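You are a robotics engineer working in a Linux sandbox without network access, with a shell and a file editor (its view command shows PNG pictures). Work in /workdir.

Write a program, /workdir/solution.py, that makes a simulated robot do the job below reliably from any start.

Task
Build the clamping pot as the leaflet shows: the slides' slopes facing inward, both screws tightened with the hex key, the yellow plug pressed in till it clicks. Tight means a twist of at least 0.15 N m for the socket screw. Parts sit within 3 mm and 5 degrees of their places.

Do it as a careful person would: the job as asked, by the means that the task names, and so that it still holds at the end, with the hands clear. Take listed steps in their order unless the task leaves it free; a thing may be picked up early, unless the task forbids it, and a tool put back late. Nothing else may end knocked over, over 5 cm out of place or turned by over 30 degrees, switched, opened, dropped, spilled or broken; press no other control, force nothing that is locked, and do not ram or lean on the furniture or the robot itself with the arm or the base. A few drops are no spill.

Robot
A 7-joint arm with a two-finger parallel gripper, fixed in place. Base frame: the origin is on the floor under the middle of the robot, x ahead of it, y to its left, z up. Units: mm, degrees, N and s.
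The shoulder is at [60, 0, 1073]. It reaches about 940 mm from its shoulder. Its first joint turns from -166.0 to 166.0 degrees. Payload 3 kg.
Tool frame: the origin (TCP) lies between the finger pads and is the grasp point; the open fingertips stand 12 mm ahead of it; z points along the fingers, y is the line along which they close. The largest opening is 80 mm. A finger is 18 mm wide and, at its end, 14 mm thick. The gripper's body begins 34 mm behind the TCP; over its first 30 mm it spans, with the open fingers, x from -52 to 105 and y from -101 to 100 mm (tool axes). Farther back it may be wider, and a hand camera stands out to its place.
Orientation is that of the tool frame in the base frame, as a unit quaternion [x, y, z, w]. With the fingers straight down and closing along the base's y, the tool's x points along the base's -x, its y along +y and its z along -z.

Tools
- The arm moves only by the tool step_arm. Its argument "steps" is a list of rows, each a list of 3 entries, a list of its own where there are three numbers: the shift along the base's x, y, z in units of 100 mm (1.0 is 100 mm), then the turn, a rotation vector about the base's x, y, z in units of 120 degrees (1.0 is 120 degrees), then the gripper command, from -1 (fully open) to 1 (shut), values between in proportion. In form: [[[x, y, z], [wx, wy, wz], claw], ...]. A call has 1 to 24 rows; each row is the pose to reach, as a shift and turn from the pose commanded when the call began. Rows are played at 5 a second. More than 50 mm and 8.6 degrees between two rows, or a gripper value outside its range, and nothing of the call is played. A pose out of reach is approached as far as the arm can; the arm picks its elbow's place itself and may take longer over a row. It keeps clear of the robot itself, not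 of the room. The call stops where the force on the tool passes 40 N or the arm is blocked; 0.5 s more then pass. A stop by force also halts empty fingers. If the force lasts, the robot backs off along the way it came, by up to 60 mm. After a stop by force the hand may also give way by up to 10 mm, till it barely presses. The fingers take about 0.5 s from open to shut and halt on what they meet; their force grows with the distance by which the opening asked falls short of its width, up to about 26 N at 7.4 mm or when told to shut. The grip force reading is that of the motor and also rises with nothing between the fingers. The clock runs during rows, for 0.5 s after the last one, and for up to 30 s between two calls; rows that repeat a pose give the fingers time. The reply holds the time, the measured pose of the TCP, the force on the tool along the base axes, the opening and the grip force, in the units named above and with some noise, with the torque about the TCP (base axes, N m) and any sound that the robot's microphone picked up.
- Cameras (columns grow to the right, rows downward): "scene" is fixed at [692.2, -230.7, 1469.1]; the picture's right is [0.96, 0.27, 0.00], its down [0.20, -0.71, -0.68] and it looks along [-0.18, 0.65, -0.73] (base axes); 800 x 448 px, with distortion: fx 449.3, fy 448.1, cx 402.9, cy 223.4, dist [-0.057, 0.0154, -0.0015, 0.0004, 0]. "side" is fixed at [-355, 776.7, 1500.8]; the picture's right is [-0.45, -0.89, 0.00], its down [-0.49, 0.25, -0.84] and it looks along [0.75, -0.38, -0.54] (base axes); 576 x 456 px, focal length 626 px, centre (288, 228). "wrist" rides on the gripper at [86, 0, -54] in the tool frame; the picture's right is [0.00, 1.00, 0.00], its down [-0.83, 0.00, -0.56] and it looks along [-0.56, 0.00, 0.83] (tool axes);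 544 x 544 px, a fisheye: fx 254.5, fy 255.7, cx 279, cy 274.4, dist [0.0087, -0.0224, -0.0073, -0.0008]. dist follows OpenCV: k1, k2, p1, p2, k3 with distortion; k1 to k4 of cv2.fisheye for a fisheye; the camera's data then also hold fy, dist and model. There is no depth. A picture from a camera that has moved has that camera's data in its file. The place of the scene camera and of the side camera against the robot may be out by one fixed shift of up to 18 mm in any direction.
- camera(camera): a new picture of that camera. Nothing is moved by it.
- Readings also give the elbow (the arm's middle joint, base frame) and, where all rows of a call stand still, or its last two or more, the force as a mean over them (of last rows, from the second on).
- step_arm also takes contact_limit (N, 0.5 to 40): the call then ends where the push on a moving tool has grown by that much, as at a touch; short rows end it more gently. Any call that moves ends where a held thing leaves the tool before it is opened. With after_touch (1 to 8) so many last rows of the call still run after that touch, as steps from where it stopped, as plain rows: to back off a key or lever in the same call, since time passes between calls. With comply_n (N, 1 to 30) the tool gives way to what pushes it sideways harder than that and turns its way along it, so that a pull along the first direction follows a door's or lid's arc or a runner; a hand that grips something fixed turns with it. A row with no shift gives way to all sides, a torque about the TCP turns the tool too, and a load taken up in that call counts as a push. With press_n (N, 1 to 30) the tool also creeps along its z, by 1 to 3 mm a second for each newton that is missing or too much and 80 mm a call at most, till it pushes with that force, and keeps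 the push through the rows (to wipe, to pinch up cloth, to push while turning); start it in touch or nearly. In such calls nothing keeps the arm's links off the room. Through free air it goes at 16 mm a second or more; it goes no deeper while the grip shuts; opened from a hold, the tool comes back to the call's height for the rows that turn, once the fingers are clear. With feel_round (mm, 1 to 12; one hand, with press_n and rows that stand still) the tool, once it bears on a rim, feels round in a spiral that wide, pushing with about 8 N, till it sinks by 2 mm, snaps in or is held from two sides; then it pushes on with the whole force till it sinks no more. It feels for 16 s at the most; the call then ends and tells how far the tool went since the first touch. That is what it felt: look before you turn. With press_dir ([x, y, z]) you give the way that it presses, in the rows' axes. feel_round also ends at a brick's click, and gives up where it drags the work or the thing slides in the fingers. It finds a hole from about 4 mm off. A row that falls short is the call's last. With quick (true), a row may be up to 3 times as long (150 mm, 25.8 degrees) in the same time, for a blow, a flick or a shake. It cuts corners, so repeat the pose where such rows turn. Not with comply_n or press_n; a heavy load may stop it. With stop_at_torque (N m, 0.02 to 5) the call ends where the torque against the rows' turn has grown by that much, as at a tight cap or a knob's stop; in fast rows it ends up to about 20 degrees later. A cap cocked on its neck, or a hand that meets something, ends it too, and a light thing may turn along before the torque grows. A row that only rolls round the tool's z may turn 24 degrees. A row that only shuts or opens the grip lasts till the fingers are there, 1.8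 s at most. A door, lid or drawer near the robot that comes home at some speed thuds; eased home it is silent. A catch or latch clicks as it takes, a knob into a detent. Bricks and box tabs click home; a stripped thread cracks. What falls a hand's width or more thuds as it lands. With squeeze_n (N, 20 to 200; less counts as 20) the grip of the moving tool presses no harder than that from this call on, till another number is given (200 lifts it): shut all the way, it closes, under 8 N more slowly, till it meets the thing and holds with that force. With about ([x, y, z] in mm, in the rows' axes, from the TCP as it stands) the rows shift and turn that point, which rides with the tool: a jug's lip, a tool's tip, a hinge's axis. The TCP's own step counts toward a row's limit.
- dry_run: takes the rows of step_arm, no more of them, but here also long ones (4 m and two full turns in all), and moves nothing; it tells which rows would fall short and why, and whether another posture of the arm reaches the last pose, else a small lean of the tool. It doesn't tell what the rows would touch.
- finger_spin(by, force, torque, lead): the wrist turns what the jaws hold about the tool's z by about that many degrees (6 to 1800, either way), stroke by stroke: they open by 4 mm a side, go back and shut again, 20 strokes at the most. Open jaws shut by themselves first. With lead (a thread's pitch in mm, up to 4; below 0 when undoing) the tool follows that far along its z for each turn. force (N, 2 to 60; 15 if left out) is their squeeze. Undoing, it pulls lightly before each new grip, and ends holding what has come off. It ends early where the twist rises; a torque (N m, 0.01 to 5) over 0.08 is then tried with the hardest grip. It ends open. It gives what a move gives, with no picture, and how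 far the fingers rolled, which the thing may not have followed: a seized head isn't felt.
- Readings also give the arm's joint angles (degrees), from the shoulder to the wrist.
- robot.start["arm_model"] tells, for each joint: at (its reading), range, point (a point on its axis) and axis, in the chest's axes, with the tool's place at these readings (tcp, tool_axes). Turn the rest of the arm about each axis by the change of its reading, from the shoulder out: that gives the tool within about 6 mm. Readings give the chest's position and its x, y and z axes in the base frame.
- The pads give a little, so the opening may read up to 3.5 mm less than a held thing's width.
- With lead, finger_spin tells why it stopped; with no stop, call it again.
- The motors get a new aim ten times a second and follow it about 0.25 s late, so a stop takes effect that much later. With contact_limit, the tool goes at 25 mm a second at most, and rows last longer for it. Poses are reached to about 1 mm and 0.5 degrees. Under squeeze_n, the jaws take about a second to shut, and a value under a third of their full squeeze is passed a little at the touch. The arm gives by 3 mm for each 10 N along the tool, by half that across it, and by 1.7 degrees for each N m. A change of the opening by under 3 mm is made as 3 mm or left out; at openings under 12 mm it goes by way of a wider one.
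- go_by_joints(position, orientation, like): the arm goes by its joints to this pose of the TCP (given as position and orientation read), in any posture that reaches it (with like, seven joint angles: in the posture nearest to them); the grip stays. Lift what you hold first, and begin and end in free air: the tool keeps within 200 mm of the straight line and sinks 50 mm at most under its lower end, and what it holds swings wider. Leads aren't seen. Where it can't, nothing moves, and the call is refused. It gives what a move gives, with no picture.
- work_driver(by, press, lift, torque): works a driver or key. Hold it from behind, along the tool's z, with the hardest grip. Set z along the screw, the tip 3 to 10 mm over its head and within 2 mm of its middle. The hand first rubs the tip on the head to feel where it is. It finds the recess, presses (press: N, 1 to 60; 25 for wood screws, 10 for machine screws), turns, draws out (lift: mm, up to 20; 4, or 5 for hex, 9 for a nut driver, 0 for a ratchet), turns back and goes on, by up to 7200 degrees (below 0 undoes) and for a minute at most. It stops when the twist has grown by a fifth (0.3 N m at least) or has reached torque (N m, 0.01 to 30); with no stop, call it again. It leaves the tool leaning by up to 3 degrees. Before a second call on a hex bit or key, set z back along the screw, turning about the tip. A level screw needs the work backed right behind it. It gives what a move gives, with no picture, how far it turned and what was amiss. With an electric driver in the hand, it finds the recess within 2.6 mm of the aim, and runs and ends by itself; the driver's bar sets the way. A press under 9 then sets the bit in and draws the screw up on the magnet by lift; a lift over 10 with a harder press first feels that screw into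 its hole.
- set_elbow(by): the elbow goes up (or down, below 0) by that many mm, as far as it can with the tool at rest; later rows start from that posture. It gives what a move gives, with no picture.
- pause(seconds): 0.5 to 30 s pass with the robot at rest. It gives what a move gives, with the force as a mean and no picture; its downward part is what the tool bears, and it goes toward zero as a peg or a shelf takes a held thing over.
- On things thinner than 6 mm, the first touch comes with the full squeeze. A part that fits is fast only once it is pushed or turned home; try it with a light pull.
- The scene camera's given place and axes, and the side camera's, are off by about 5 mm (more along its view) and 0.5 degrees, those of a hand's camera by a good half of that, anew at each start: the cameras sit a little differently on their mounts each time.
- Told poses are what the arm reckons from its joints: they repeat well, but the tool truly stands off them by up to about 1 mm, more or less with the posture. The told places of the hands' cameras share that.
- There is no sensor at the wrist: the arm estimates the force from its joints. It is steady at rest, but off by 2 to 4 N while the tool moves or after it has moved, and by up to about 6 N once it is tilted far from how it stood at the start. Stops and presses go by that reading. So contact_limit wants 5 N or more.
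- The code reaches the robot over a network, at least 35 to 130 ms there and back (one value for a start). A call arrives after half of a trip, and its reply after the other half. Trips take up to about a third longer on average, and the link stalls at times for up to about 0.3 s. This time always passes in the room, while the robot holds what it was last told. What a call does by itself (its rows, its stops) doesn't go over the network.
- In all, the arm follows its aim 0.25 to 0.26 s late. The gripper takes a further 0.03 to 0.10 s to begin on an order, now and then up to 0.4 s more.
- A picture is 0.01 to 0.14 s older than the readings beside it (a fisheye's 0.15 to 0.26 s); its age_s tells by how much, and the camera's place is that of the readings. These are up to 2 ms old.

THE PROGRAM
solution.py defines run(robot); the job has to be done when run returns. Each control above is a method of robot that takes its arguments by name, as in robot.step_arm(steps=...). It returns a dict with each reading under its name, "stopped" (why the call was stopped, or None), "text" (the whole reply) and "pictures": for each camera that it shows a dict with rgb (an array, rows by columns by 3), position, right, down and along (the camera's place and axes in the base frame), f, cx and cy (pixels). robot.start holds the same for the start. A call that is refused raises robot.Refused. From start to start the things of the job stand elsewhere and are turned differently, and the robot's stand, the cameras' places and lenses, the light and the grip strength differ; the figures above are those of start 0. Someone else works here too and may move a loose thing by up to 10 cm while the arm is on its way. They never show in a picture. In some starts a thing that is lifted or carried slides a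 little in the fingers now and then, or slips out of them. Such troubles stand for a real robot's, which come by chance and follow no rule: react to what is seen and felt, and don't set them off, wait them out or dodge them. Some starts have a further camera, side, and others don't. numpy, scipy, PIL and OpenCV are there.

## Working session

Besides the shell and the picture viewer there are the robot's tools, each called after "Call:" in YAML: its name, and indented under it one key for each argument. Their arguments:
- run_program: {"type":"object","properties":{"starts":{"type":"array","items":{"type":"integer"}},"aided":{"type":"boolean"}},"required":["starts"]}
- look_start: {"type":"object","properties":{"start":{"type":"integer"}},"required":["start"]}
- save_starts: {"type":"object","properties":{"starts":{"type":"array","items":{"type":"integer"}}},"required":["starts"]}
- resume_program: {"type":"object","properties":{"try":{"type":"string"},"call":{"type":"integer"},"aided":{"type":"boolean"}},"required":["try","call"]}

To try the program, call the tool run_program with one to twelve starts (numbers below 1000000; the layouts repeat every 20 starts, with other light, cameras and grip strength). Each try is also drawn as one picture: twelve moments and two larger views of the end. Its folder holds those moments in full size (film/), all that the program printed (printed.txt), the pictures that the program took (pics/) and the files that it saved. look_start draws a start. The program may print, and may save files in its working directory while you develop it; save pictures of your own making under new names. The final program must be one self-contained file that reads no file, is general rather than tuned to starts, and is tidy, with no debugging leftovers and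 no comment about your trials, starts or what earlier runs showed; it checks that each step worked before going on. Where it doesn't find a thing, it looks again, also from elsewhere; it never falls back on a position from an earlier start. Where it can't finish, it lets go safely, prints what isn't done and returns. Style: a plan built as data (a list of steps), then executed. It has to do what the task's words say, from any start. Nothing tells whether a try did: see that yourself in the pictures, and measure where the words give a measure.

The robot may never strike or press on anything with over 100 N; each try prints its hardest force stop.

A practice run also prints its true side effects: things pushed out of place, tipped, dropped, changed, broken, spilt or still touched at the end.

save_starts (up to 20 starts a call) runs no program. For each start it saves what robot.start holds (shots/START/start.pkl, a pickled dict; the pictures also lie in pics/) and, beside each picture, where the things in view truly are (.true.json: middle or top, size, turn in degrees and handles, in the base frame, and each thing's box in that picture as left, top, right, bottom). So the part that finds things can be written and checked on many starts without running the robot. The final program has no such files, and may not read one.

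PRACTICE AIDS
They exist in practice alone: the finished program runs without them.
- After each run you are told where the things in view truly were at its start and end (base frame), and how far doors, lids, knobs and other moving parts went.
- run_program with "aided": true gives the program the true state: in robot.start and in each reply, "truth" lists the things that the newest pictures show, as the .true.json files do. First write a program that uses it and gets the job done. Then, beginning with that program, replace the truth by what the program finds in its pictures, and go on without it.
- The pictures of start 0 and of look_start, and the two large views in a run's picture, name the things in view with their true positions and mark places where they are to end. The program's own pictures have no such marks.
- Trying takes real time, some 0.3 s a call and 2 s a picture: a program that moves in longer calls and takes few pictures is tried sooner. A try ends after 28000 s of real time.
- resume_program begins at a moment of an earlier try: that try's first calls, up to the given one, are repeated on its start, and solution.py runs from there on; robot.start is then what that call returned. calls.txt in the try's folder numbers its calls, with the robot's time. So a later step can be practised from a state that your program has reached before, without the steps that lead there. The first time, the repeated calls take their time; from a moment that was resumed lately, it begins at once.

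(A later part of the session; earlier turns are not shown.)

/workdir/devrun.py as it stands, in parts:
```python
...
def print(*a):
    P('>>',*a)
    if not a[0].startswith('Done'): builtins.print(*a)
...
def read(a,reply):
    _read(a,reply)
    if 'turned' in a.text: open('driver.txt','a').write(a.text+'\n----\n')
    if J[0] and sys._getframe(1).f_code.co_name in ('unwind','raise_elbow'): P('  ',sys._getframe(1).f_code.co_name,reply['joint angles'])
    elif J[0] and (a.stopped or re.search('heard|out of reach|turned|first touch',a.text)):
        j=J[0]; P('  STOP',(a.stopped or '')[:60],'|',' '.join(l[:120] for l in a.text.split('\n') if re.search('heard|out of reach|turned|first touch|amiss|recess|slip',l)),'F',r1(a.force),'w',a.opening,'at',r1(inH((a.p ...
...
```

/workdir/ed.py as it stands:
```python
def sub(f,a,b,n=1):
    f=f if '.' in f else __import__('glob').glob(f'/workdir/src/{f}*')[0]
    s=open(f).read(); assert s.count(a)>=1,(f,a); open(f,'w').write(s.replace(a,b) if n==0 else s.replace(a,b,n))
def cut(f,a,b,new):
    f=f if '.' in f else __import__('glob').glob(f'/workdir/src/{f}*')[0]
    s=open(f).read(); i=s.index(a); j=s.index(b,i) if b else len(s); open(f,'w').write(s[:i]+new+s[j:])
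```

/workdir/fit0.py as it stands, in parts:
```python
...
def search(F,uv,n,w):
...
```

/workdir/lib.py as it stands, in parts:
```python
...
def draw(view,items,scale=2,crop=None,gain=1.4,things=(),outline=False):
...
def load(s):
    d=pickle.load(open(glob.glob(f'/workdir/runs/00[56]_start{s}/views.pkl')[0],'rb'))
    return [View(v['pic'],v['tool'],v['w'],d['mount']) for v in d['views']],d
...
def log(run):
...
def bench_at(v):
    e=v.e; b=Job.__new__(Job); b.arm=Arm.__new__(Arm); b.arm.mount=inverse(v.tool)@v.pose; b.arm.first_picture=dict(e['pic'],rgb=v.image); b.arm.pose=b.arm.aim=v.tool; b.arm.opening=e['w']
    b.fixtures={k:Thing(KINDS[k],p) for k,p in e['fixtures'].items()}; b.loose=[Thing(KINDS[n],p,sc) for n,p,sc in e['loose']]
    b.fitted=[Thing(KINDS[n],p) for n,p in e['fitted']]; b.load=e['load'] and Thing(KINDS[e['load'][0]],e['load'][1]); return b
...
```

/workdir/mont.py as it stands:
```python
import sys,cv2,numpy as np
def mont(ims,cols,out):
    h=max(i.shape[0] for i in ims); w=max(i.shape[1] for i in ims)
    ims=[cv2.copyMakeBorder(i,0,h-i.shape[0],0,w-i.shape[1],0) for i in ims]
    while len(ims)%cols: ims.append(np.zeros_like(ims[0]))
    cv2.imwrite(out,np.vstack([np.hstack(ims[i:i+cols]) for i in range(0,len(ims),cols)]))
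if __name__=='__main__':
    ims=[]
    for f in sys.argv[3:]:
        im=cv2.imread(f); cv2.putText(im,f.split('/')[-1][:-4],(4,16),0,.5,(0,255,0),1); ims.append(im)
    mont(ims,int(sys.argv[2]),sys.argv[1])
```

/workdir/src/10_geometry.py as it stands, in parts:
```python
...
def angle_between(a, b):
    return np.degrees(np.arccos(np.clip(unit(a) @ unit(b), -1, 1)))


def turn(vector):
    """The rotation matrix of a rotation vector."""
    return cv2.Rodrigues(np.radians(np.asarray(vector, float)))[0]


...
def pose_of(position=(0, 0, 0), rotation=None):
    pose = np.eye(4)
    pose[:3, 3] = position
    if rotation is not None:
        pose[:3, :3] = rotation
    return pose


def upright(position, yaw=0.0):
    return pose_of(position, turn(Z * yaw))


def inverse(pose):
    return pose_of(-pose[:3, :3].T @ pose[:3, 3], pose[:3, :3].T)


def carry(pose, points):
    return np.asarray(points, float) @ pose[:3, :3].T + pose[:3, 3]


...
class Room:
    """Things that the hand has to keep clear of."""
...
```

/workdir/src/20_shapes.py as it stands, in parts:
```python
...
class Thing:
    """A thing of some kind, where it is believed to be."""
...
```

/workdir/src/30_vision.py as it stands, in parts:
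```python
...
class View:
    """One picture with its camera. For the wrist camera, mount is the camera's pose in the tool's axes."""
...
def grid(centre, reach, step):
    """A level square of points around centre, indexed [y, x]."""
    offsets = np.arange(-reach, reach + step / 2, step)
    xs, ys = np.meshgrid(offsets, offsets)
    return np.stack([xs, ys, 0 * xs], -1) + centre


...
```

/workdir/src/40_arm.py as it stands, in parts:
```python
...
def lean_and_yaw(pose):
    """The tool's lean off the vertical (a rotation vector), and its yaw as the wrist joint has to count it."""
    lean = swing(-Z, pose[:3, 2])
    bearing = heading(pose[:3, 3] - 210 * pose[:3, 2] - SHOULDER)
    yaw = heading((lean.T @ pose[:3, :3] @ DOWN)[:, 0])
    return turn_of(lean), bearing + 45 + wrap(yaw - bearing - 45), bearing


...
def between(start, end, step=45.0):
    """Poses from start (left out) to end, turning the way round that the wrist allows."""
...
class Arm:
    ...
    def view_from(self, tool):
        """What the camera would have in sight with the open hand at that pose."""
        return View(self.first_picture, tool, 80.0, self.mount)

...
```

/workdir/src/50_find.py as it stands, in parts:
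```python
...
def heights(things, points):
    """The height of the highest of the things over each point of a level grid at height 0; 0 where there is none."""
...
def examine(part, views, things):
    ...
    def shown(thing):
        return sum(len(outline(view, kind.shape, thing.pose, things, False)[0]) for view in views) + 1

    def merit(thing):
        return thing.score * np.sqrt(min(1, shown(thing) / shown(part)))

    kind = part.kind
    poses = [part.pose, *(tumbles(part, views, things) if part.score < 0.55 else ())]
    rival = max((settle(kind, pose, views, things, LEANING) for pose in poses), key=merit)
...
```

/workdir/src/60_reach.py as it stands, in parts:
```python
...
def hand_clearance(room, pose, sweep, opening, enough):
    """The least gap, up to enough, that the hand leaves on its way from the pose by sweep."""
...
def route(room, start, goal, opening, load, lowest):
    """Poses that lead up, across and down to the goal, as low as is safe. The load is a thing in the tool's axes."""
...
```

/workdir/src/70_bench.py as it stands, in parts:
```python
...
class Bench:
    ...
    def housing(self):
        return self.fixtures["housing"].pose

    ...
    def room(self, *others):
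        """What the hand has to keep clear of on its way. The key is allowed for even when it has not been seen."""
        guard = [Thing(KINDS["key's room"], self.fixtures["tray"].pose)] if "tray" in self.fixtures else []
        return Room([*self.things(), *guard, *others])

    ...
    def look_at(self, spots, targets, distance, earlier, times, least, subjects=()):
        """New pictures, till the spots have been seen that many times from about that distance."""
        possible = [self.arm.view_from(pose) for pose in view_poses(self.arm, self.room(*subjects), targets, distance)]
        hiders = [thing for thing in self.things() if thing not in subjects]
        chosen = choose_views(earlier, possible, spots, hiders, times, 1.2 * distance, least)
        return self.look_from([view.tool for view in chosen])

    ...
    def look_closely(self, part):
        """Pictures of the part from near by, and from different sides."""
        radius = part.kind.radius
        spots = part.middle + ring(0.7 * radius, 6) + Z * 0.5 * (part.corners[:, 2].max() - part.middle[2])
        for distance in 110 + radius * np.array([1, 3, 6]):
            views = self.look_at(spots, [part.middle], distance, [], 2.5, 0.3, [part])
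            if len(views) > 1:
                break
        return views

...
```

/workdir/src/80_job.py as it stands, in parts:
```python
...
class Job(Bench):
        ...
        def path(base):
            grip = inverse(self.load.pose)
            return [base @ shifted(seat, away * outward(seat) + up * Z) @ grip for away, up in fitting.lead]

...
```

View /tmp/a.png

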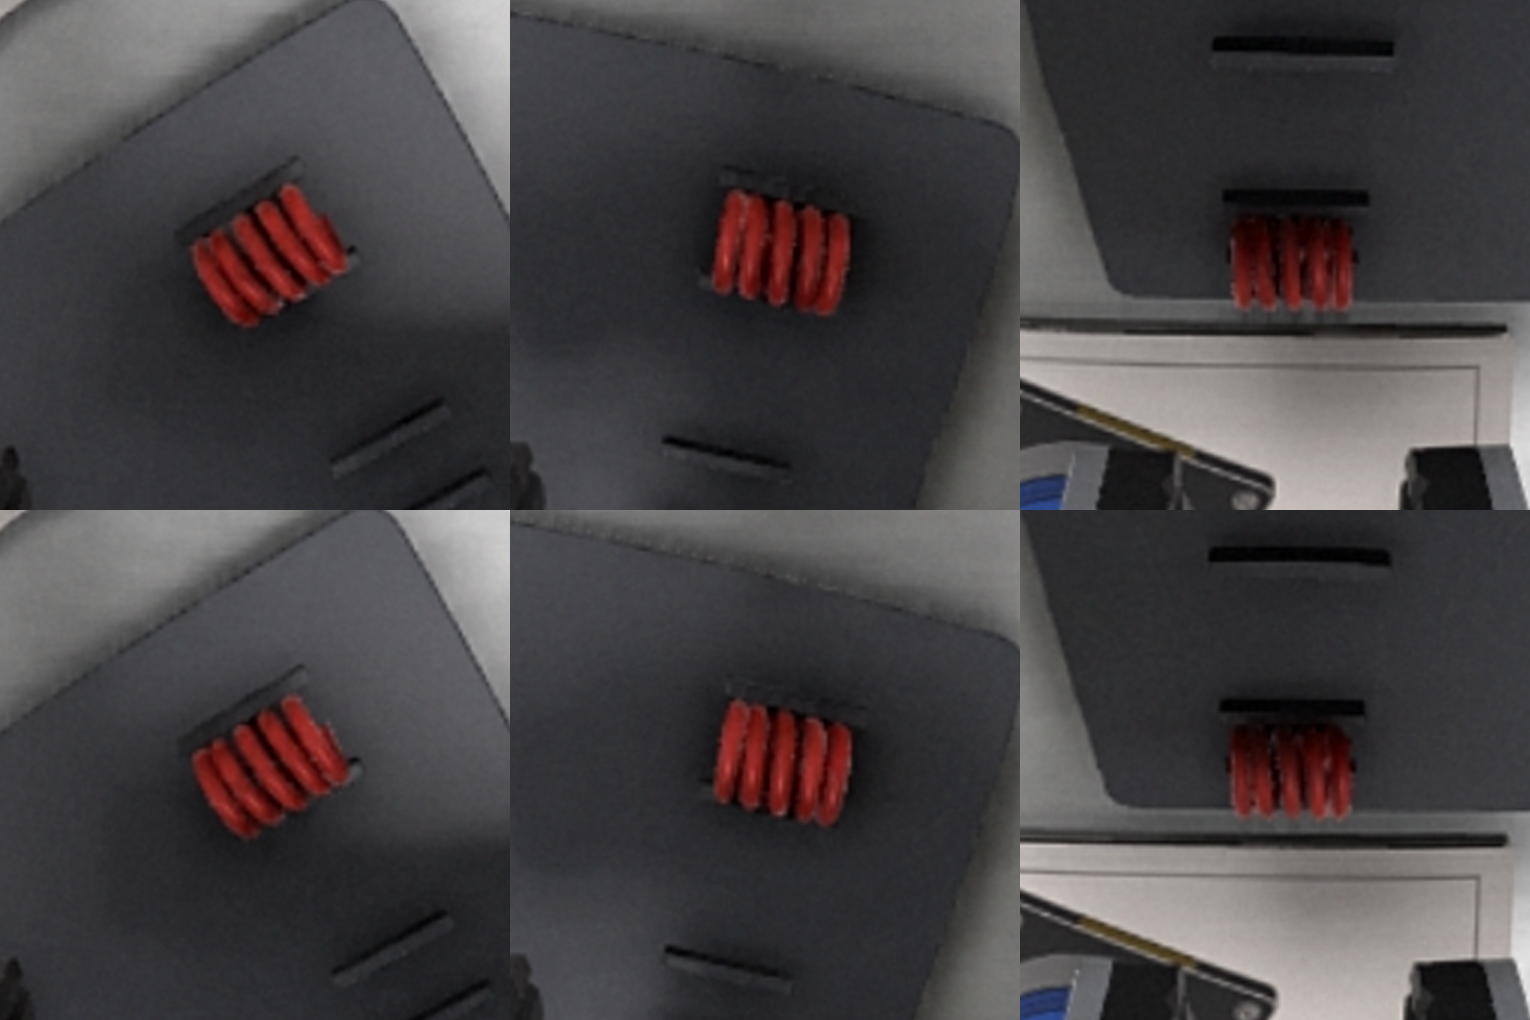

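```bash
cd /workdir && cat > dbg.py <<'E'
exec(open('lib.py').read())
S=[]
for d in sorted(glob.glob('runs/02[78]_start*')):
    D=pickle.load(open(d+'/log.pkl','rb')); R=D['views']
    for k,g in itertools.groupby(R,key=lambda e:e['tag'] if 'look_closely' in e['tag'] else ''):
        g=list(g)
        if k:
            ax=[(e['tool']@D['mount'])[:3,2] for e in g]
            S.append((max([angle_between(a,b) for a,b in itertools.combinations(ax,2)] or [0]),len(g),d[5:],k[30:50]))
S.sort(); print(len(S)); print([(round(a),n,d) for a,n,d,k in S[:30]]); print(np.percentile([s[0] for s in S],[5,10,25,50,75]))
E
python3 dbg.py; grep -h "examine: other" runs/02[2478]*/dev.txt | awk '{print $0}' | cut -c1-100 | sed 's/.*pose//' | sort -t, -k3 -n | head -20
```

```text
884
[(11, 2, '028_start117'), (11, 2, '028_start111'), (11, 2, '027_start100'), (11, 2, '028_start129'), (11, 2, '028_start120'), (11, 2, '027_start108'), (11, 2, '027_start104'), (11, 2, '027_start104'), (11, 2, '028_start116'), (11, 2, '027_start96'), (20, 3, '028_start120'), (20, 3, '028_start122'), (21, 3, '028_start114'), (21, 3, '028_start112'), (21, 3, '027_start102'), (33, 3, '028_start111'), (33, 2, '028_start112'), (34, 2, '028_start121'), (34, 2, '027_start105'), (34, 2, '027_start101'), (40, 3, '027_start101'), (40, 3, '028_start114'), (40, 3, '027_start103'), (40, 3, '027_start100'), (40, 3, '027_start106'), (40, 3, '028_start111'), (40, 3, '028_start120'), (40, 3, '027_start100'), (40, 3, '027_start97'), (40, 3, '027_start97')]
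[39.9  40.03 40.25 57.41 64.82]
 0.51>0.07 [3.3, -1.9, -7.2] lean 102
 0.46>0.16 [4.0, 8.1, -4.7] lean 110
 0.73>0.47 [0.4, -0.4, -2.3] lean 97
 0.58>0.42 [0.6, 0.6, -0.7] lean 6
 0.52>0.25 [-1.5, 1.3, -0.5] lean 16
 0.44>0.34 [-1.2, -2.9, -0.2] lean 79
 0.40>0.25 [-2.0, 1.1, -0.1] lean 14
 0.58>0.41 [3.6, -10.7, 0.1] lean 87
 0.58>0.41 [3.8, -10.9, 0.1] lean 88
 0.88>0.71 [-4.1, 0.3, 0.2] lean 16
 0.61>0.40 [3.9, -11.2, 0.3] lean 87
 0.56>0.42 [3.6, -10.9, 0.4] lean 89
 0.58>0.42 [3.7, -10.8, 0.4] lean 89
 0.50>0.40 [3.7, -10.9, 0.5] lean 90
 0.78>0.65 [1.3, -0.5, 0.9] lean 11
 0.72>0.54 [-1.0, -1.3, 1.1] lean 7
 0.79>0.68 [-1.0, 0.5, 1.7] lean 6
 0.86>0.33 [-0.6, 0.8, 2.7] lean 24
 0.84>0.32 [-0.5, 0.8, 2.9] lean 24
 0.83>0.34 [-0.6, 0.6, 3.1] lean 24
```

```bash
cd /workdir && python3 - <<'E'
from ed import *
sub('70','''        radius = part.kind.radius
        spots''','''        radius, views = part.kind.radius, []
        spots''')
sub('70','''            views = self.look_at(spots, [part.middle], distance, [], 2.5, 0.3, [part])
            if len(views) > 1:
                break''','''            views += self.look_at(spots, [part.middle], distance, views, 2.5, 0.3, [part])
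            rays = [view.eye - part.middle for view in views]
            if any(angle_between(*pair) > 25 for pair in itertools.combinations(rays, 2)):
                break''')
sub('50','''        return thing.score * np.sqrt(min(1, shown(thing) / shown(part)))

    kind = part.kind
''','''        sunk = thing.bottom < min(part.bottom, ground) - 2
        return 0 if sunk else thing.score * np.sqrt(min(1, shown(thing) / shown(part)))

    kind, slabs = part.kind, [thing for thing in things if thing.kind.name in ("bench", "tray", "mat")]
    ground = heights(slabs, grid(part.middle * (1, 1, 0), kind.radius, kind.radius / 2)).min()
''')
E
cat > dbg.py <<'E'
exec(open('lib.py').read())
for run in ('028_start117','027_start104','028_start120'):
    V=log(run); D=V.raw
    for k,g in itertools.groupby(range(len(D)),key=lambda i:D[i]['tag'] if 'look_closely' in D[i]['tag'] else ''):
        g=list(g)
        if k and max([angle_between(V[a].pose[:3,2],V[b].pose[:3,2]) for a,b in itertools.combinations(g,2)] or [0])<25:
            v=V[g[0]]; b=bench_at(v); c=carry(v.pose,Z*123); part=Thing(KINDS['spring'],pose_of(c,turn(90*Y)))
            b.look_from=lambda poses:[b.arm.view_from(p) for p in poses]
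            vs=b.look_closely(part); print(run,c,[(x.eye-c).round() for x in vs])
E
python3 dbg.py; for s in 123 125 126 127 128 130 131 132 133 134 138; do echo "== $s"; grep -B3 "Mishap" runs/029_start$s/dev.txt | grep -v "^--" | cut -c1-150; done | head -90
```

```text
028_start117 [634.83 139.21 757.25] [array([ 26., -16., 118.]), array([ 30.,   8., 118.]), array([-109.,  -27.,   96.])]
027_start104 [416.12 754.25 762.13] [array([ 28.,  11., 119.]), array([ 12.,  28., 119.]), array([ -47., -101.,   96.])]
027_start104 [623.35 334.01 766.11] [array([ 16., -26., 119.]), array([ 30.,  -7., 119.]), array([-57.,  96.,  96.])]
028_start120 [626.9  197.08 763.49] [array([ 27., -13., 119.]), array([ 29.,  10., 119.]), array([-101.,   48.,   96.])]
028_start120 [658.11 227.9  766.83] [array([ 11., -28., 119.]), array([ 28.,  11., 119.]), array([ 28., -12., 119.]), array([-102.,   45.,   96.])]
== 123
[456 c299 #70]   closed to 15.1
[456 c299 #70] took w 15.1 15.1 [0.2, 0.0, -0.5]
[459 c302 #70]   STOP stopped in row 4: the held thing left the tool; the commande |  F [1.0, -1.1, 0.3] w 0.0 at [-117.4, -150.4, 36.5]
[459 c302 #70] >> Mishap: stopped in row 4: the held thing left the tool; the commanded pose is now the measured one.
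[672 c448 #104]   closed to 15.1
[672 c448 #104] took w 15.1 15.1 [0.4, 0.0, -0.3]
[673 c449 #104]   STOP stopped in row 4: the held thing left the tool; the commande |  F [0.2, -0.4, 1.3] w 0.0 at [-77.3, -171.6, 4.0]
[673 c449 #104] >> Mishap: the slide slipped out.
[1101 c753 #176] confirm pin [554.8, 269.6, 760.0] 0 0.35 [0.9, -0.9, -0.0] lean 0 [-15.7, -41.7, -5.0]
[1101 c754 #176] move -0/0 -> 0/-0 w 8 20.0 cost 0.9  ways 1
[1109 c758 #177]    close_on pin 0.13 [-0.0, 0.1, 0.0] [0.0, -0.0, -0.0] False
[1109 c758 #177] >> Mishap: the camera lost sight of the pin.
[1111 c759 #177] >> Done: free the hand.
[1124 c770 #180] confirm pin [555.7, 268.7, 760.0] 0 0.30 [-0.0, 0.0, 0.0] lean 0 [-15.7, -41.7, -5.0]
[1124 c770 #180] >> Mishap: no pin could be taken.
== 125
== 126
[704 c489 #116]   closed to 52.2
[704 c489 #116] took w 52.2 52.2 [-0.0, 0.0, 0.4]
[705 c490 #116]   STOP stopped in row 4: the held thing left the tool; the commande |  F [0.0, 0.9, -1.3] w 0.0 at [-219.1, -66.0, 19.6]
[705 c490 #116] >> Mishap: the cover slipped out.
[816 c568 #139]   closed to 52.2
[816 c568 #139] took w 52.2 52.2 [-0.6, 0.0, 0.2]
[818 c569 #139]   STOP stopped in row 4: the held thing left the tool; the commande |  F [-0.7, 1.9, 0.0] w 0.0 at [-219.7, -66.7, 20.6]
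[818 c569 #139] >> Mishap: the cover slipped out.
== 127
[342 c241 #61]   closed to 21.3
[342 c241 #61] took w 21.3 21.3 [0.3, 0.0, -0.9]
[344 c242 #61]   STOP stopped in row 4: the held thing left the tool; the commande |  F [1.1, 0.2, 0.4] w 0.0 at [135.8, 262.6, 2.8]
[344 c242 #61] >> Mishap: the slide slipped out.
== 128
[957 c638 #145] let go at [-32.3, 29.4, 12.8] F [-0.1, 0.0, 2.4] w 11.9
[970 c650 #148]    fit_part screw 0.02 [0.5, 1.2, 1.3] [-0.0, 0.0, 0.0] ('true', [-6.8, 0.7, 8.3], 82)
[970 c650 #148]    examine: other pose 0.51>0.02 [1.6, 7.1, 6.4] lean 83
[970 c650 #148] >> Mishap: the screw is not in its seat.
== 130
== 131
== 132
[237 c151 #41] let go at [-26.8, 0.2, 1.3] F [-2.2, 0.7, -0.8] w 14.9
[254 c163 #44]    fit_part slide 0.76 [0.3, -0.4, 0.3] [-1.0, 0.0, -2.0] ('true', [0.8, 0.6, 1.3], 0)
[262 c172 #47] confirm slide [383.0, 557.9, 758.6] 0 0.00 [0.1, 0.7, -0.0] lean 0 [-14.1, -58.6, 1.4]
[262 c172 #47] >> Mishap: no slide could be taken.
[514 c332 #85]   closed to 15.2
[514 c332 #85] took w 15.2 15.2 [-0.5, 0.0, -0.7]
[516 c333 #85]   STOP stopped in row 4: the held thing left the tool; the commande |  F [0.5, 0.1, -3.6] w 0.0 at [-136.2, -131.4, 7.4]
[516 c333 #85] >> Mishap: the slide slipped out.
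== 133
== 134
[144 c98 #34] move -0/-0 -> -0/-0 w 30 42.0 cost 0.5  ways 1
[153 c102 #35]    close_on bush 0.54 [-1.0, 0.7, -0.0] [0.0, 0.0, 0.0] False
[156 c103 #35]   STOP stopped in row 11: the force on the tool changed by as much  |  F [0.1, 0.8, 1.2] w 42.2 at [-168.2, -174.2, 32.4]
[157 c104 #35] >> Mishap: the fingers met something beside the bush.
[359 c250 #66]   closed to 15.2
[359 c250 #66] took w 15.2 15.2 [-0.2, 0.0, -0.1]
[360 c251 #66]   STOP stopped in row 4: the held thing left the tool; the commande |  F [-0.4, 0.6, 1.0] w 0.0 at [-93.4, 163.2, 2.6]
[360 c251 #66] >> Mishap: the slide slipped out.
== 138
[809 c567 #133] confirm screw [650.5, 398.9, 744.4] 0 0.42 [-0.6, 0.1, -0.2] lean 82 [1.1, 0.0, 0.8]
[809 c568 #133] move -0/8 -> -0/-0 w 33 41.0 cost 5.8 stage ways 1
[829 c572 #134]    close_on screw 0.00 [0.5, -0.1, -0.0] [0.0, 0.0, -0.0] False
[829 c572 #134] >> Mishap: the camera lost sight of the screw.
```

```bash
cd /workdir && head -14 runs/029_start134/dev.txt | cut -c1-170; echo; grep -n -B14 -A14 "screw is not in its seat" runs/029_start128/dev.txt | cut -c1-210; grep -A14 "lost sight" runs/029_start138/dev.txt | cut -c1-170
```

```text
[114 c76 #27]    examine: other pose 0.09>0.00 [21.8, -24.6, 6.5] lean 102
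[114 c76 #27] confirm key [712.8, 77.7, 837.0] 0 0.09 [21.2, -24.7, 6.5] lean 102 None
[132 c88 #31] confirm plug [679.6, 36.8, 766.2] 0 0.00 [0.0, 0.0, 0.0] lean 1 [39.4, -35.8, -0.2]
[132 c88 #31] survey 6 cov0:72 bus0:60 sli0:81 sli3:79 sli0:76 sli3:74 spr0:75 spr0:75 spr0:70 spr0:69 scr2:46 scr2:46 pin0:51 pin0:50
[132 c88 #31] >> Done: find the parts.
[144 c97 #34] confirm bush [663.5, 166.5, 779.7] 0 0.59 [13.4, -38.9, -0.2] lean 1 [0.1, 0.4, -0.5]
[144 c98 #34] move -0/-0 -> -0/-0 w 30 42.0 cost 0.5  ways 1
[153 c102 #35]    close_on bush 0.54 [-1.0, 0.7, -0.0] [0.0, 0.0, 0.0] False
[156 c103 #35]   STOP stopped in row 11: the force on the tool changed by as much  |  F [0.1, 0.8, 1.2] w 42.2 at [-168.2, -174.2, 32.4]
[157 c104 #35] >> Mishap: the fingers met something beside the bush.
[158 c105 #35] >> Done: free the hand.
[166 c112 #37] confirm bush [676.9, 127.6, 779.5] 0 0.46 [-0.2, 0.7, 0.2] lean 2 [0.2, -0.3, -0.7]
[166 c113 #37] move -1/-2 -> -0/-0 w 30 42.0 cost 0.7  ways 1
[175 c117 #38]    close_on bush 0.49 [-0.4, -0.1, -0.0] [-0.0, -0.0, -0.0] False

147-[912 c616 #141]    fit_part screw 0.56 [0.1, 0.2, 1.0] [1.0, -1.0, -4.0] ('true', [-0.1, -0.2, 0.3], 0)
148-[923 c623 #143]    examine: other pose 0.84>0.71 [-2.7, 1.2, 2.6] lean 13
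149-[923 c623 #143] confirm screw [622.6, 335.2, 762.7] 2 0.84 [-2.9, 1.5, 2.8] lean 13 [2.3, -1.8, -2.5]
150-[923 c624 #143] move -7/-1 -> -20/-0 w 13 25.0 cost 1.3  ways 1
151-[934 c629 #144]    close_on screw 0.56 [1.5, 0.1, -0.1] [0.0, -0.0, 0.0] False
152-[940 c631 #144]   closed to 11.9
153-[940 c631 #144] took w 11.9 11.9 [0.1, 0.0, -0.4]
154-[946 c635 #144]   held screw true-believed(tool) [-4.0, -0.9, 3.3] tilt 13 0 w 11.9
155-[946 c635 #145]    see 0.65 [0.3, -0.5, 0.4, 0.0, -0.0, 0.3]
156-[949 c637 #145]   STOP stopped in row 7: the force on the tool changed by as much a |  F [0.2, 0.2, 3.3] w 11.9 at [-32.7, 32.8, 19.8]
157-[957 c638 #145]   STOP stopped in row 4: it sank and bears again, or is held from t | the tool went since the first touch: [-4.0, -0.3, -6.9] F [-0.1, 0.0, 2.4] w 11.9 at [-32.3, 29.4, 12.8]
158-[957 c638 #145] let go at [-32.3, 29.4, 12.8] F [-0.1, 0.0, 2.4] w 11.9
159-[970 c650 #148]    fit_part screw 0.02 [0.5, 1.2, 1.3] [-0.0, 0.0, 0.0] ('true', [-6.8, 0.7, 8.3], 82)
160-[970 c650 #148]    examine: other pose 0.51>0.02 [1.6, 7.1, 6.4] lean 83
161:[970 c650 #148] >> Mishap: the screw is not in its seat.
162-[972 c651 #148] >> Done: free the hand.
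163-[981 c660 #151] confirm screw [585.1, 554.0, 807.4] 0 0.54 [0.0, -0.1, -0.1] lean 83 [-0.1, 0.1, 0.7]
164-[981 c661 #151] move -3/-4 -> -2/0 w 13 25.0 cost 1.2 stage ways 1
165-[989 c665 #152]    close_on screw 0.67 [-0.6, -0.2, 0.0] [-0.0, 0.0, -0.0] False
166-[996 c667 #152]   closed to 11.6
167-[996 c667 #152] took w 11.6 11.6 [-0.2, 0.0, 0.3]
168-[1005 c672 #152] let go at [109.8, -163.2, -39.2] F [0.0, -0.4, 1.5] w 11.6
169-[1020 c684 #155] confirm screw [366.8, 452.6, 745.4] 0 0.90 [-0.1, -0.5, -0.1] lean 82 [0.3, -0.0, -0.3]
170-[1020 c685 #155] move 52/0 -> -30/-0 w 13 25.0 cost 5.7  ways 1
171-[1028 c689 #156]    close_on screw 0.95 [-0.1, 0.1, -0.1] [-0.0, 0.0, 0.0] False
172-[1034 c691 #156]   closed to 11.9
173-[1034 c691 #156] took w 11.9 11.9 [-0.1, 0.0, -0.1]
174-[1041 c695 #156]   held screw true-believed(tool) [0.1, 0.3, 0.2] tilt 1 0 w 11.9
175-[1041 c695 #157]    see 0.63 [0.2, 0.2, 0.5, -0.0, -0.1, 0.0]
[829 c572 #134] >> Mishap: the camera lost sight of the screw.
[830 c573 #134] >> Done: free the hand.
[842 c583 #137] confirm screw [649.9, 399.0, 744.2] 0 0.31 [-0.0, -0.0, -0.3] lean 83 [1.1, 0.0, 1.1]
[842 c584 #137] move -0/7 -> -0/-0 w 33 41.0 cost 5.8 stage ways 1
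[868 c589 #138]    close_on screw 0.00 [0.0, 0.0, 0.0] [0.0, 0.0, 0.0] False
[875 c591 #138]   closed to 32.4
[875 c591 #138] took w 32.4 32.4 [0.4, 0.0, -0.1]
[884 c596 #138] let go at [47.1, -190.9, -37.2] F [-1.0, -2.5, 0.5] w 32.4
[896 c606 #140]    raise_elbow [62.2, 27.9, -23.0, 129.9, -10.6, 25.8, 105.1]
[899 c609 #141] confirm screw [486.1, 310.0, 744.5] 0 0.87 [0.2, -1.0, -0.1] lean 82 [0.6, 0.1, 0.6]
[899 c610 #141] move 41/-7 -> -40/-0 w 13 20.8 cost 8.0  ways 1
[910 c615 #142]    close_on screw 0.93 [-0.0, -0.2, 0.1] [-0.0, 0.0, 0.0] False
[917 c617 #142]   closed to 12.1
[917 c617 #142] took w 12.1 12.1 [0.3, 0.0, 0.3]
[925 c622 #142]   held screw true-believed(tool) [0.3, 0.2, -0.8] tilt 2 0 w 12.1
```

```bash
cd /workdir && python3 - <<'E'
import glob,re,numpy as np
for f in sorted(glob.glob('runs/02[24789]*/dev.txt')):
    L=open(f).read().splitlines()
    for a,b in zip(L,L[1:]):
        if 'examine: other' in a and 'confirm' in b and not b.endswith('None'):
            m=re.search(r'pose (\S+)>(\S+) (\[.*\]) lean (\d+)',a); ch=np.array(eval(m[3])); err=np.array(eval(b[b.rindex('['):]))
            print(f[5:17],b.split()[4],m[1],m[2],'lean',m[4],'err before %.1f after %.1f'%(np.linalg.norm(err+ch),np.linalg.norm(err)))
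E
cat > dbg.py <<'E'
exec(open('lib.py').read())
files=sorted(glob.glob('runs/029_start134/pics/*_wrist.png'),key=lambda f:int(f.split('/')[-1].split('_')[0]))[1:]
ims=[]
for i in range(6,30):
    p=json.load(open(files[i][:-3]+'json')); p['rgb']=cv2.imread(files[i])[...,::-1].copy(); v=View(p)
    im=draw(v,[(KEY,upright((714,78,746),-39+90+90)),(COVER,upright((755,208,764),0))],scale=0.5); cv2.putText(im,str(i),(5,20),0,.7,(255,255,255),2); ims.append(im)
cv2.imwrite('/tmp/a.png',np.vstack([np.hstack(ims[k:k+6]) for k in range(0,24,6)]))
E
python3 dbg.py
```

```text
022_start76/ plug 0.84 0.32 lean 24 err before 4.1 after 1.1
022_start76/ plug 0.83 0.34 lean 24 err before 3.9 after 0.9
022_start76/ plug 0.86 0.33 lean 24 err before 3.7 after 0.9
022_start78/ screw 0.51 0.07 lean 102 err before 75.0 after 71.1
022_start80/ pin 0.69 0.54 lean 8 err before 0.8 after 4.5
024_start107 slide 0.40 0.25 lean 14 err before 2.0 after 0.9
024_start107 slide 0.52 0.25 lean 16 err before 2.1 after 0.8
024_start88/ pin 0.34 0.25 lean 6 err before 8.0 after 14.1
024_start88/ pin 0.29 0.19 lean 11 err before 49.1 after 53.5
024_start88/ screw 0.79 0.68 lean 6 err before 1.3 after 2.0
024_start88/ pin 0.26 0.17 lean 2 err before 385.3 after 384.3
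024_start88/ pin 0.73 0.47 lean 97 err before 2.7 after 1.4
024_start92/ screw 0.44 0.34 lean 79 err before 48.9 after 51.6
024_start94/ pin 0.47 0.35 lean 80 err before 254.3 after 254.0
024_start94/ pin 0.34 0.24 lean 21 err before 49.3 after 52.8
024_start94/ screw 0.88 0.71 lean 16 err before 0.8 after 4.6
024_start98/ screw 0.46 0.16 lean 110 err before 61.4 after 52.7
027_start101 slide 0.58 0.42 lean 6 err before 1.2 after 1.6
027_start96/ plug 0.84 0.26 lean 25 err before 4.5 after 0.7
027_start96/ plug 0.78 0.27 lean 24 err before 4.5 after 0.6
028_start114 pin 0.72 0.54 lean 7 err before 1.9 after 2.4
028_start114 pin 0.78 0.65 lean 11 err before 1.3 after 2.9
028_start116 plug 0.85 0.37 lean 23 err before 4.8 after 1.0
029_start124 spring 0.81 0.50 lean 89 err before 1.5 after 5.6
029_start128 screw 0.84 0.71 lean 13 err before 0.7 after 3.8
```

View /tmp/a.png

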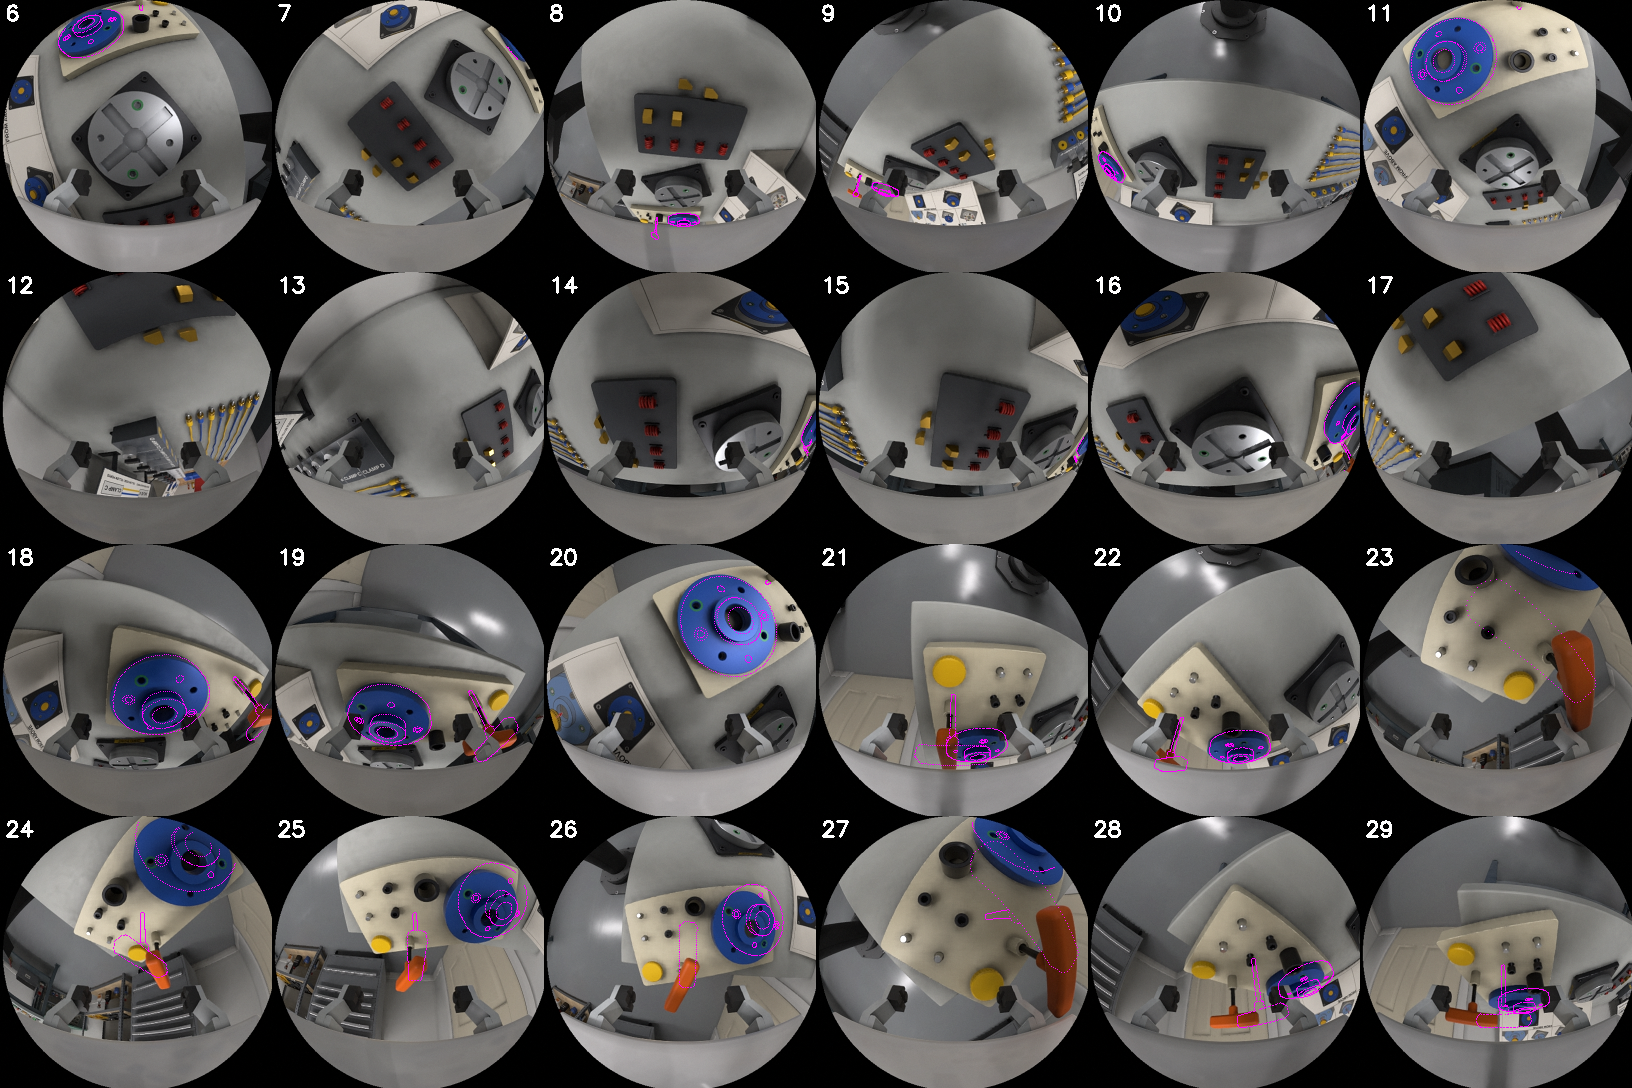

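```bash
cd /workdir && cat > dbg.py <<'E'
exec(open('lib.py').read())
files=sorted(glob.glob('runs/029_start134/pics/*_wrist.png'),key=lambda f:int(f.split('/')[-1].split('_')[0]))
def view(i):
    p=json.load(open(files[i+1][:-3]+'json')); p['rgb']=cv2.imread(files[i+1])[...,::-1].copy(); return View(p)
V=log('028_start114'); b=bench_at(V[25]); 
mount0=inverse(V[0].tool)@View(dict(V.raw[0]['pic'],rgb=0)).told
tools={i:view(i).told@inverse(mount0) for i in range(19,30)}
b.loose=[t for t in b.loose if t.kind.name in('cover','bush','plug')]
for i,t in tools.items():
    print(i,files[i+1][-13:-10],t[:3,3],[np.round(x) for x in lean_and_yaw(t)],'guard gap %.1f'%hand_clearance(Room([Thing(KINDS["key's room"],b.fixtures['tray'].pose)]),t,Z,80,60))
guard=Room([Thing(KINDS["key's room"],b.fixtures['tray'].pose)])
for a in (21,22):
    ps=route(b.room(),tools[a],tools[a+1],80,None,b.housing[2,3]+45); path=[tools[a]]
    for p in ps: path+=between(path[-1],p)
    for p in path: print(a,p[:3,3],round(lean_and_yaw(p)[1]),'%.1f'%hand_clearance(guard,p,Z,80,60),carry(inverse(p),[714,78,843]))
ims=[draw(view(i),[],scale=1) for i in (21,22,23)]+[draw(V[i],[],scale=1) for i in (15,16,17)]
cv2.imwrite('/tmp/a.png',np.vstack([np.hstack(ims[:3]),np.hstack(ims[3:])]))
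E
python3 dbg.py
```

```text
19 067 [797.16 137.87 841.66] [array([-0., -0.,  0.]), np.float64(147.0), np.float64(11.0)] guard gap 0.0
20 070 [773.94 320.59 843.43] [array([-18.,  -8.,   0.]), np.float64(113.0), np.float64(29.0)] guard gap 60.0
21 074 [684.13  46.57 841.76] [array([-0.,  0.,  0.]), np.float64(51.0), np.float64(4.0)] guard gap 9.8
22 077 [594.06 137.65 840.95] [array([-0.,  0.,  0.]), np.float64(15.0), np.float64(14.0)] guard gap 36.6
23 081 [691.79  11.28 841.27] [array([0., 0., 0.]), np.float64(-91.0), np.float64(1.0)] guard gap 19.0
24 085 [707.67  95.52 902.75] [array([-15.,  -2.,   0.]), np.float64(-83.0), np.float64(13.0)] guard gap 36.7
25 088 [696.64  85.7  902.56] [array([ -9., -12.,   0.]), np.float64(-38.0), np.float64(11.0)] guard gap 36.4
26 092 [729.32  60.26 902.1 ] [array([12., 16.,  0.]), np.float64(-38.0), np.float64(1.0)] guard gap 35.6
27 096 [679.57   7.79 814.5 ] [array([20.,  1.,  0.]), np.float64(-87.0), np.float64(-6.0)] guard gap 16.1
28 099 [644.63  30.49 847.19] [array([  1., -15.,   0.]), np.float64(4.0), np.float64(3.0)] guard gap 21.4
29 103 [658.95   6.99 847.04] [array([ 11., -10.,   0.]), np.float64(48.0), np.float64(-3.0)] guard gap 38.0
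21 [684.13  46.57 841.76] 51 9.8 [-43.19  -3.67  -1.5 ]
21 [684.13  46.57 885.95] 51 21.6 [-43.46  -3.75  42.69]
21 [666.11  64.79 885.95] 44 21.7 [-43.89 -23.83  42.64]
21 [648.1   83.01 885.95] 37 21.7 [-50.13 -43.45  42.57]
21 [630.09 101.22 885.95] 29 21.8 [-62.   -61.46  42.48]
21 [612.07 119.44 885.95] 22 34.5 [-79.14 -76.76  42.38]
21 [594.06 137.65 885.95] 15 56.4 [-101.02  -88.31   42.26]
21 [594.06 137.65 840.95] 15 36.6 [-100.64  -88.39   -2.74]
22 [594.06 137.65 840.95] 15 36.6 [-100.64  -88.39   -2.74]
22 [594.06 137.65 885.95] 15 56.4 [-101.02  -88.31   42.26]
22 [601.04 128.63 885.95] 7 58.0 [-105.95  -64.44   42.31]
22 [608.02 119.6  885.95] 0 58.4 [-106.47  -40.96   42.35]
22 [615.   110.57 885.95] -8 57.0 [-102.77  -18.63   42.4 ]
22 [621.98 101.55 885.95] -15 55.1 [-95.19   1.88  42.44]
22 [628.96  92.52 885.95] -23 38.8 [-84.16  19.95  42.49]
22 [635.94  83.49 885.95] -30 22.3 [-70.21  35.06  42.54]
22 [642.92  74.46 885.95] -38 22.4 [-53.92  46.77  42.59]
22 [649.91  65.44 885.95] -46 21.6 [-35.97  54.76  42.65]
22 [656.89  56.41 885.95] -53 21.6 [-17.05  58.82  42.7 ]
22 [663.87  47.38 885.95] -61 21.6 [ 2.12 58.85 42.75]
22 [670.85  38.36 885.95] -68 21.6 [20.8  54.89 42.81]
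22 [677.83  29.33 885.95] -76 21.6 [38.29 47.1  42.87]
22 [684.81  20.3  885.95] -83 21.7 [53.91 35.74 42.92]
22 [691.79  11.28 885.95] -91 21.7 [67.03 21.2  42.98]
22 [691.79  11.28 841.27] -91 19.0 [67.09 21.09 -1.7 ]
```

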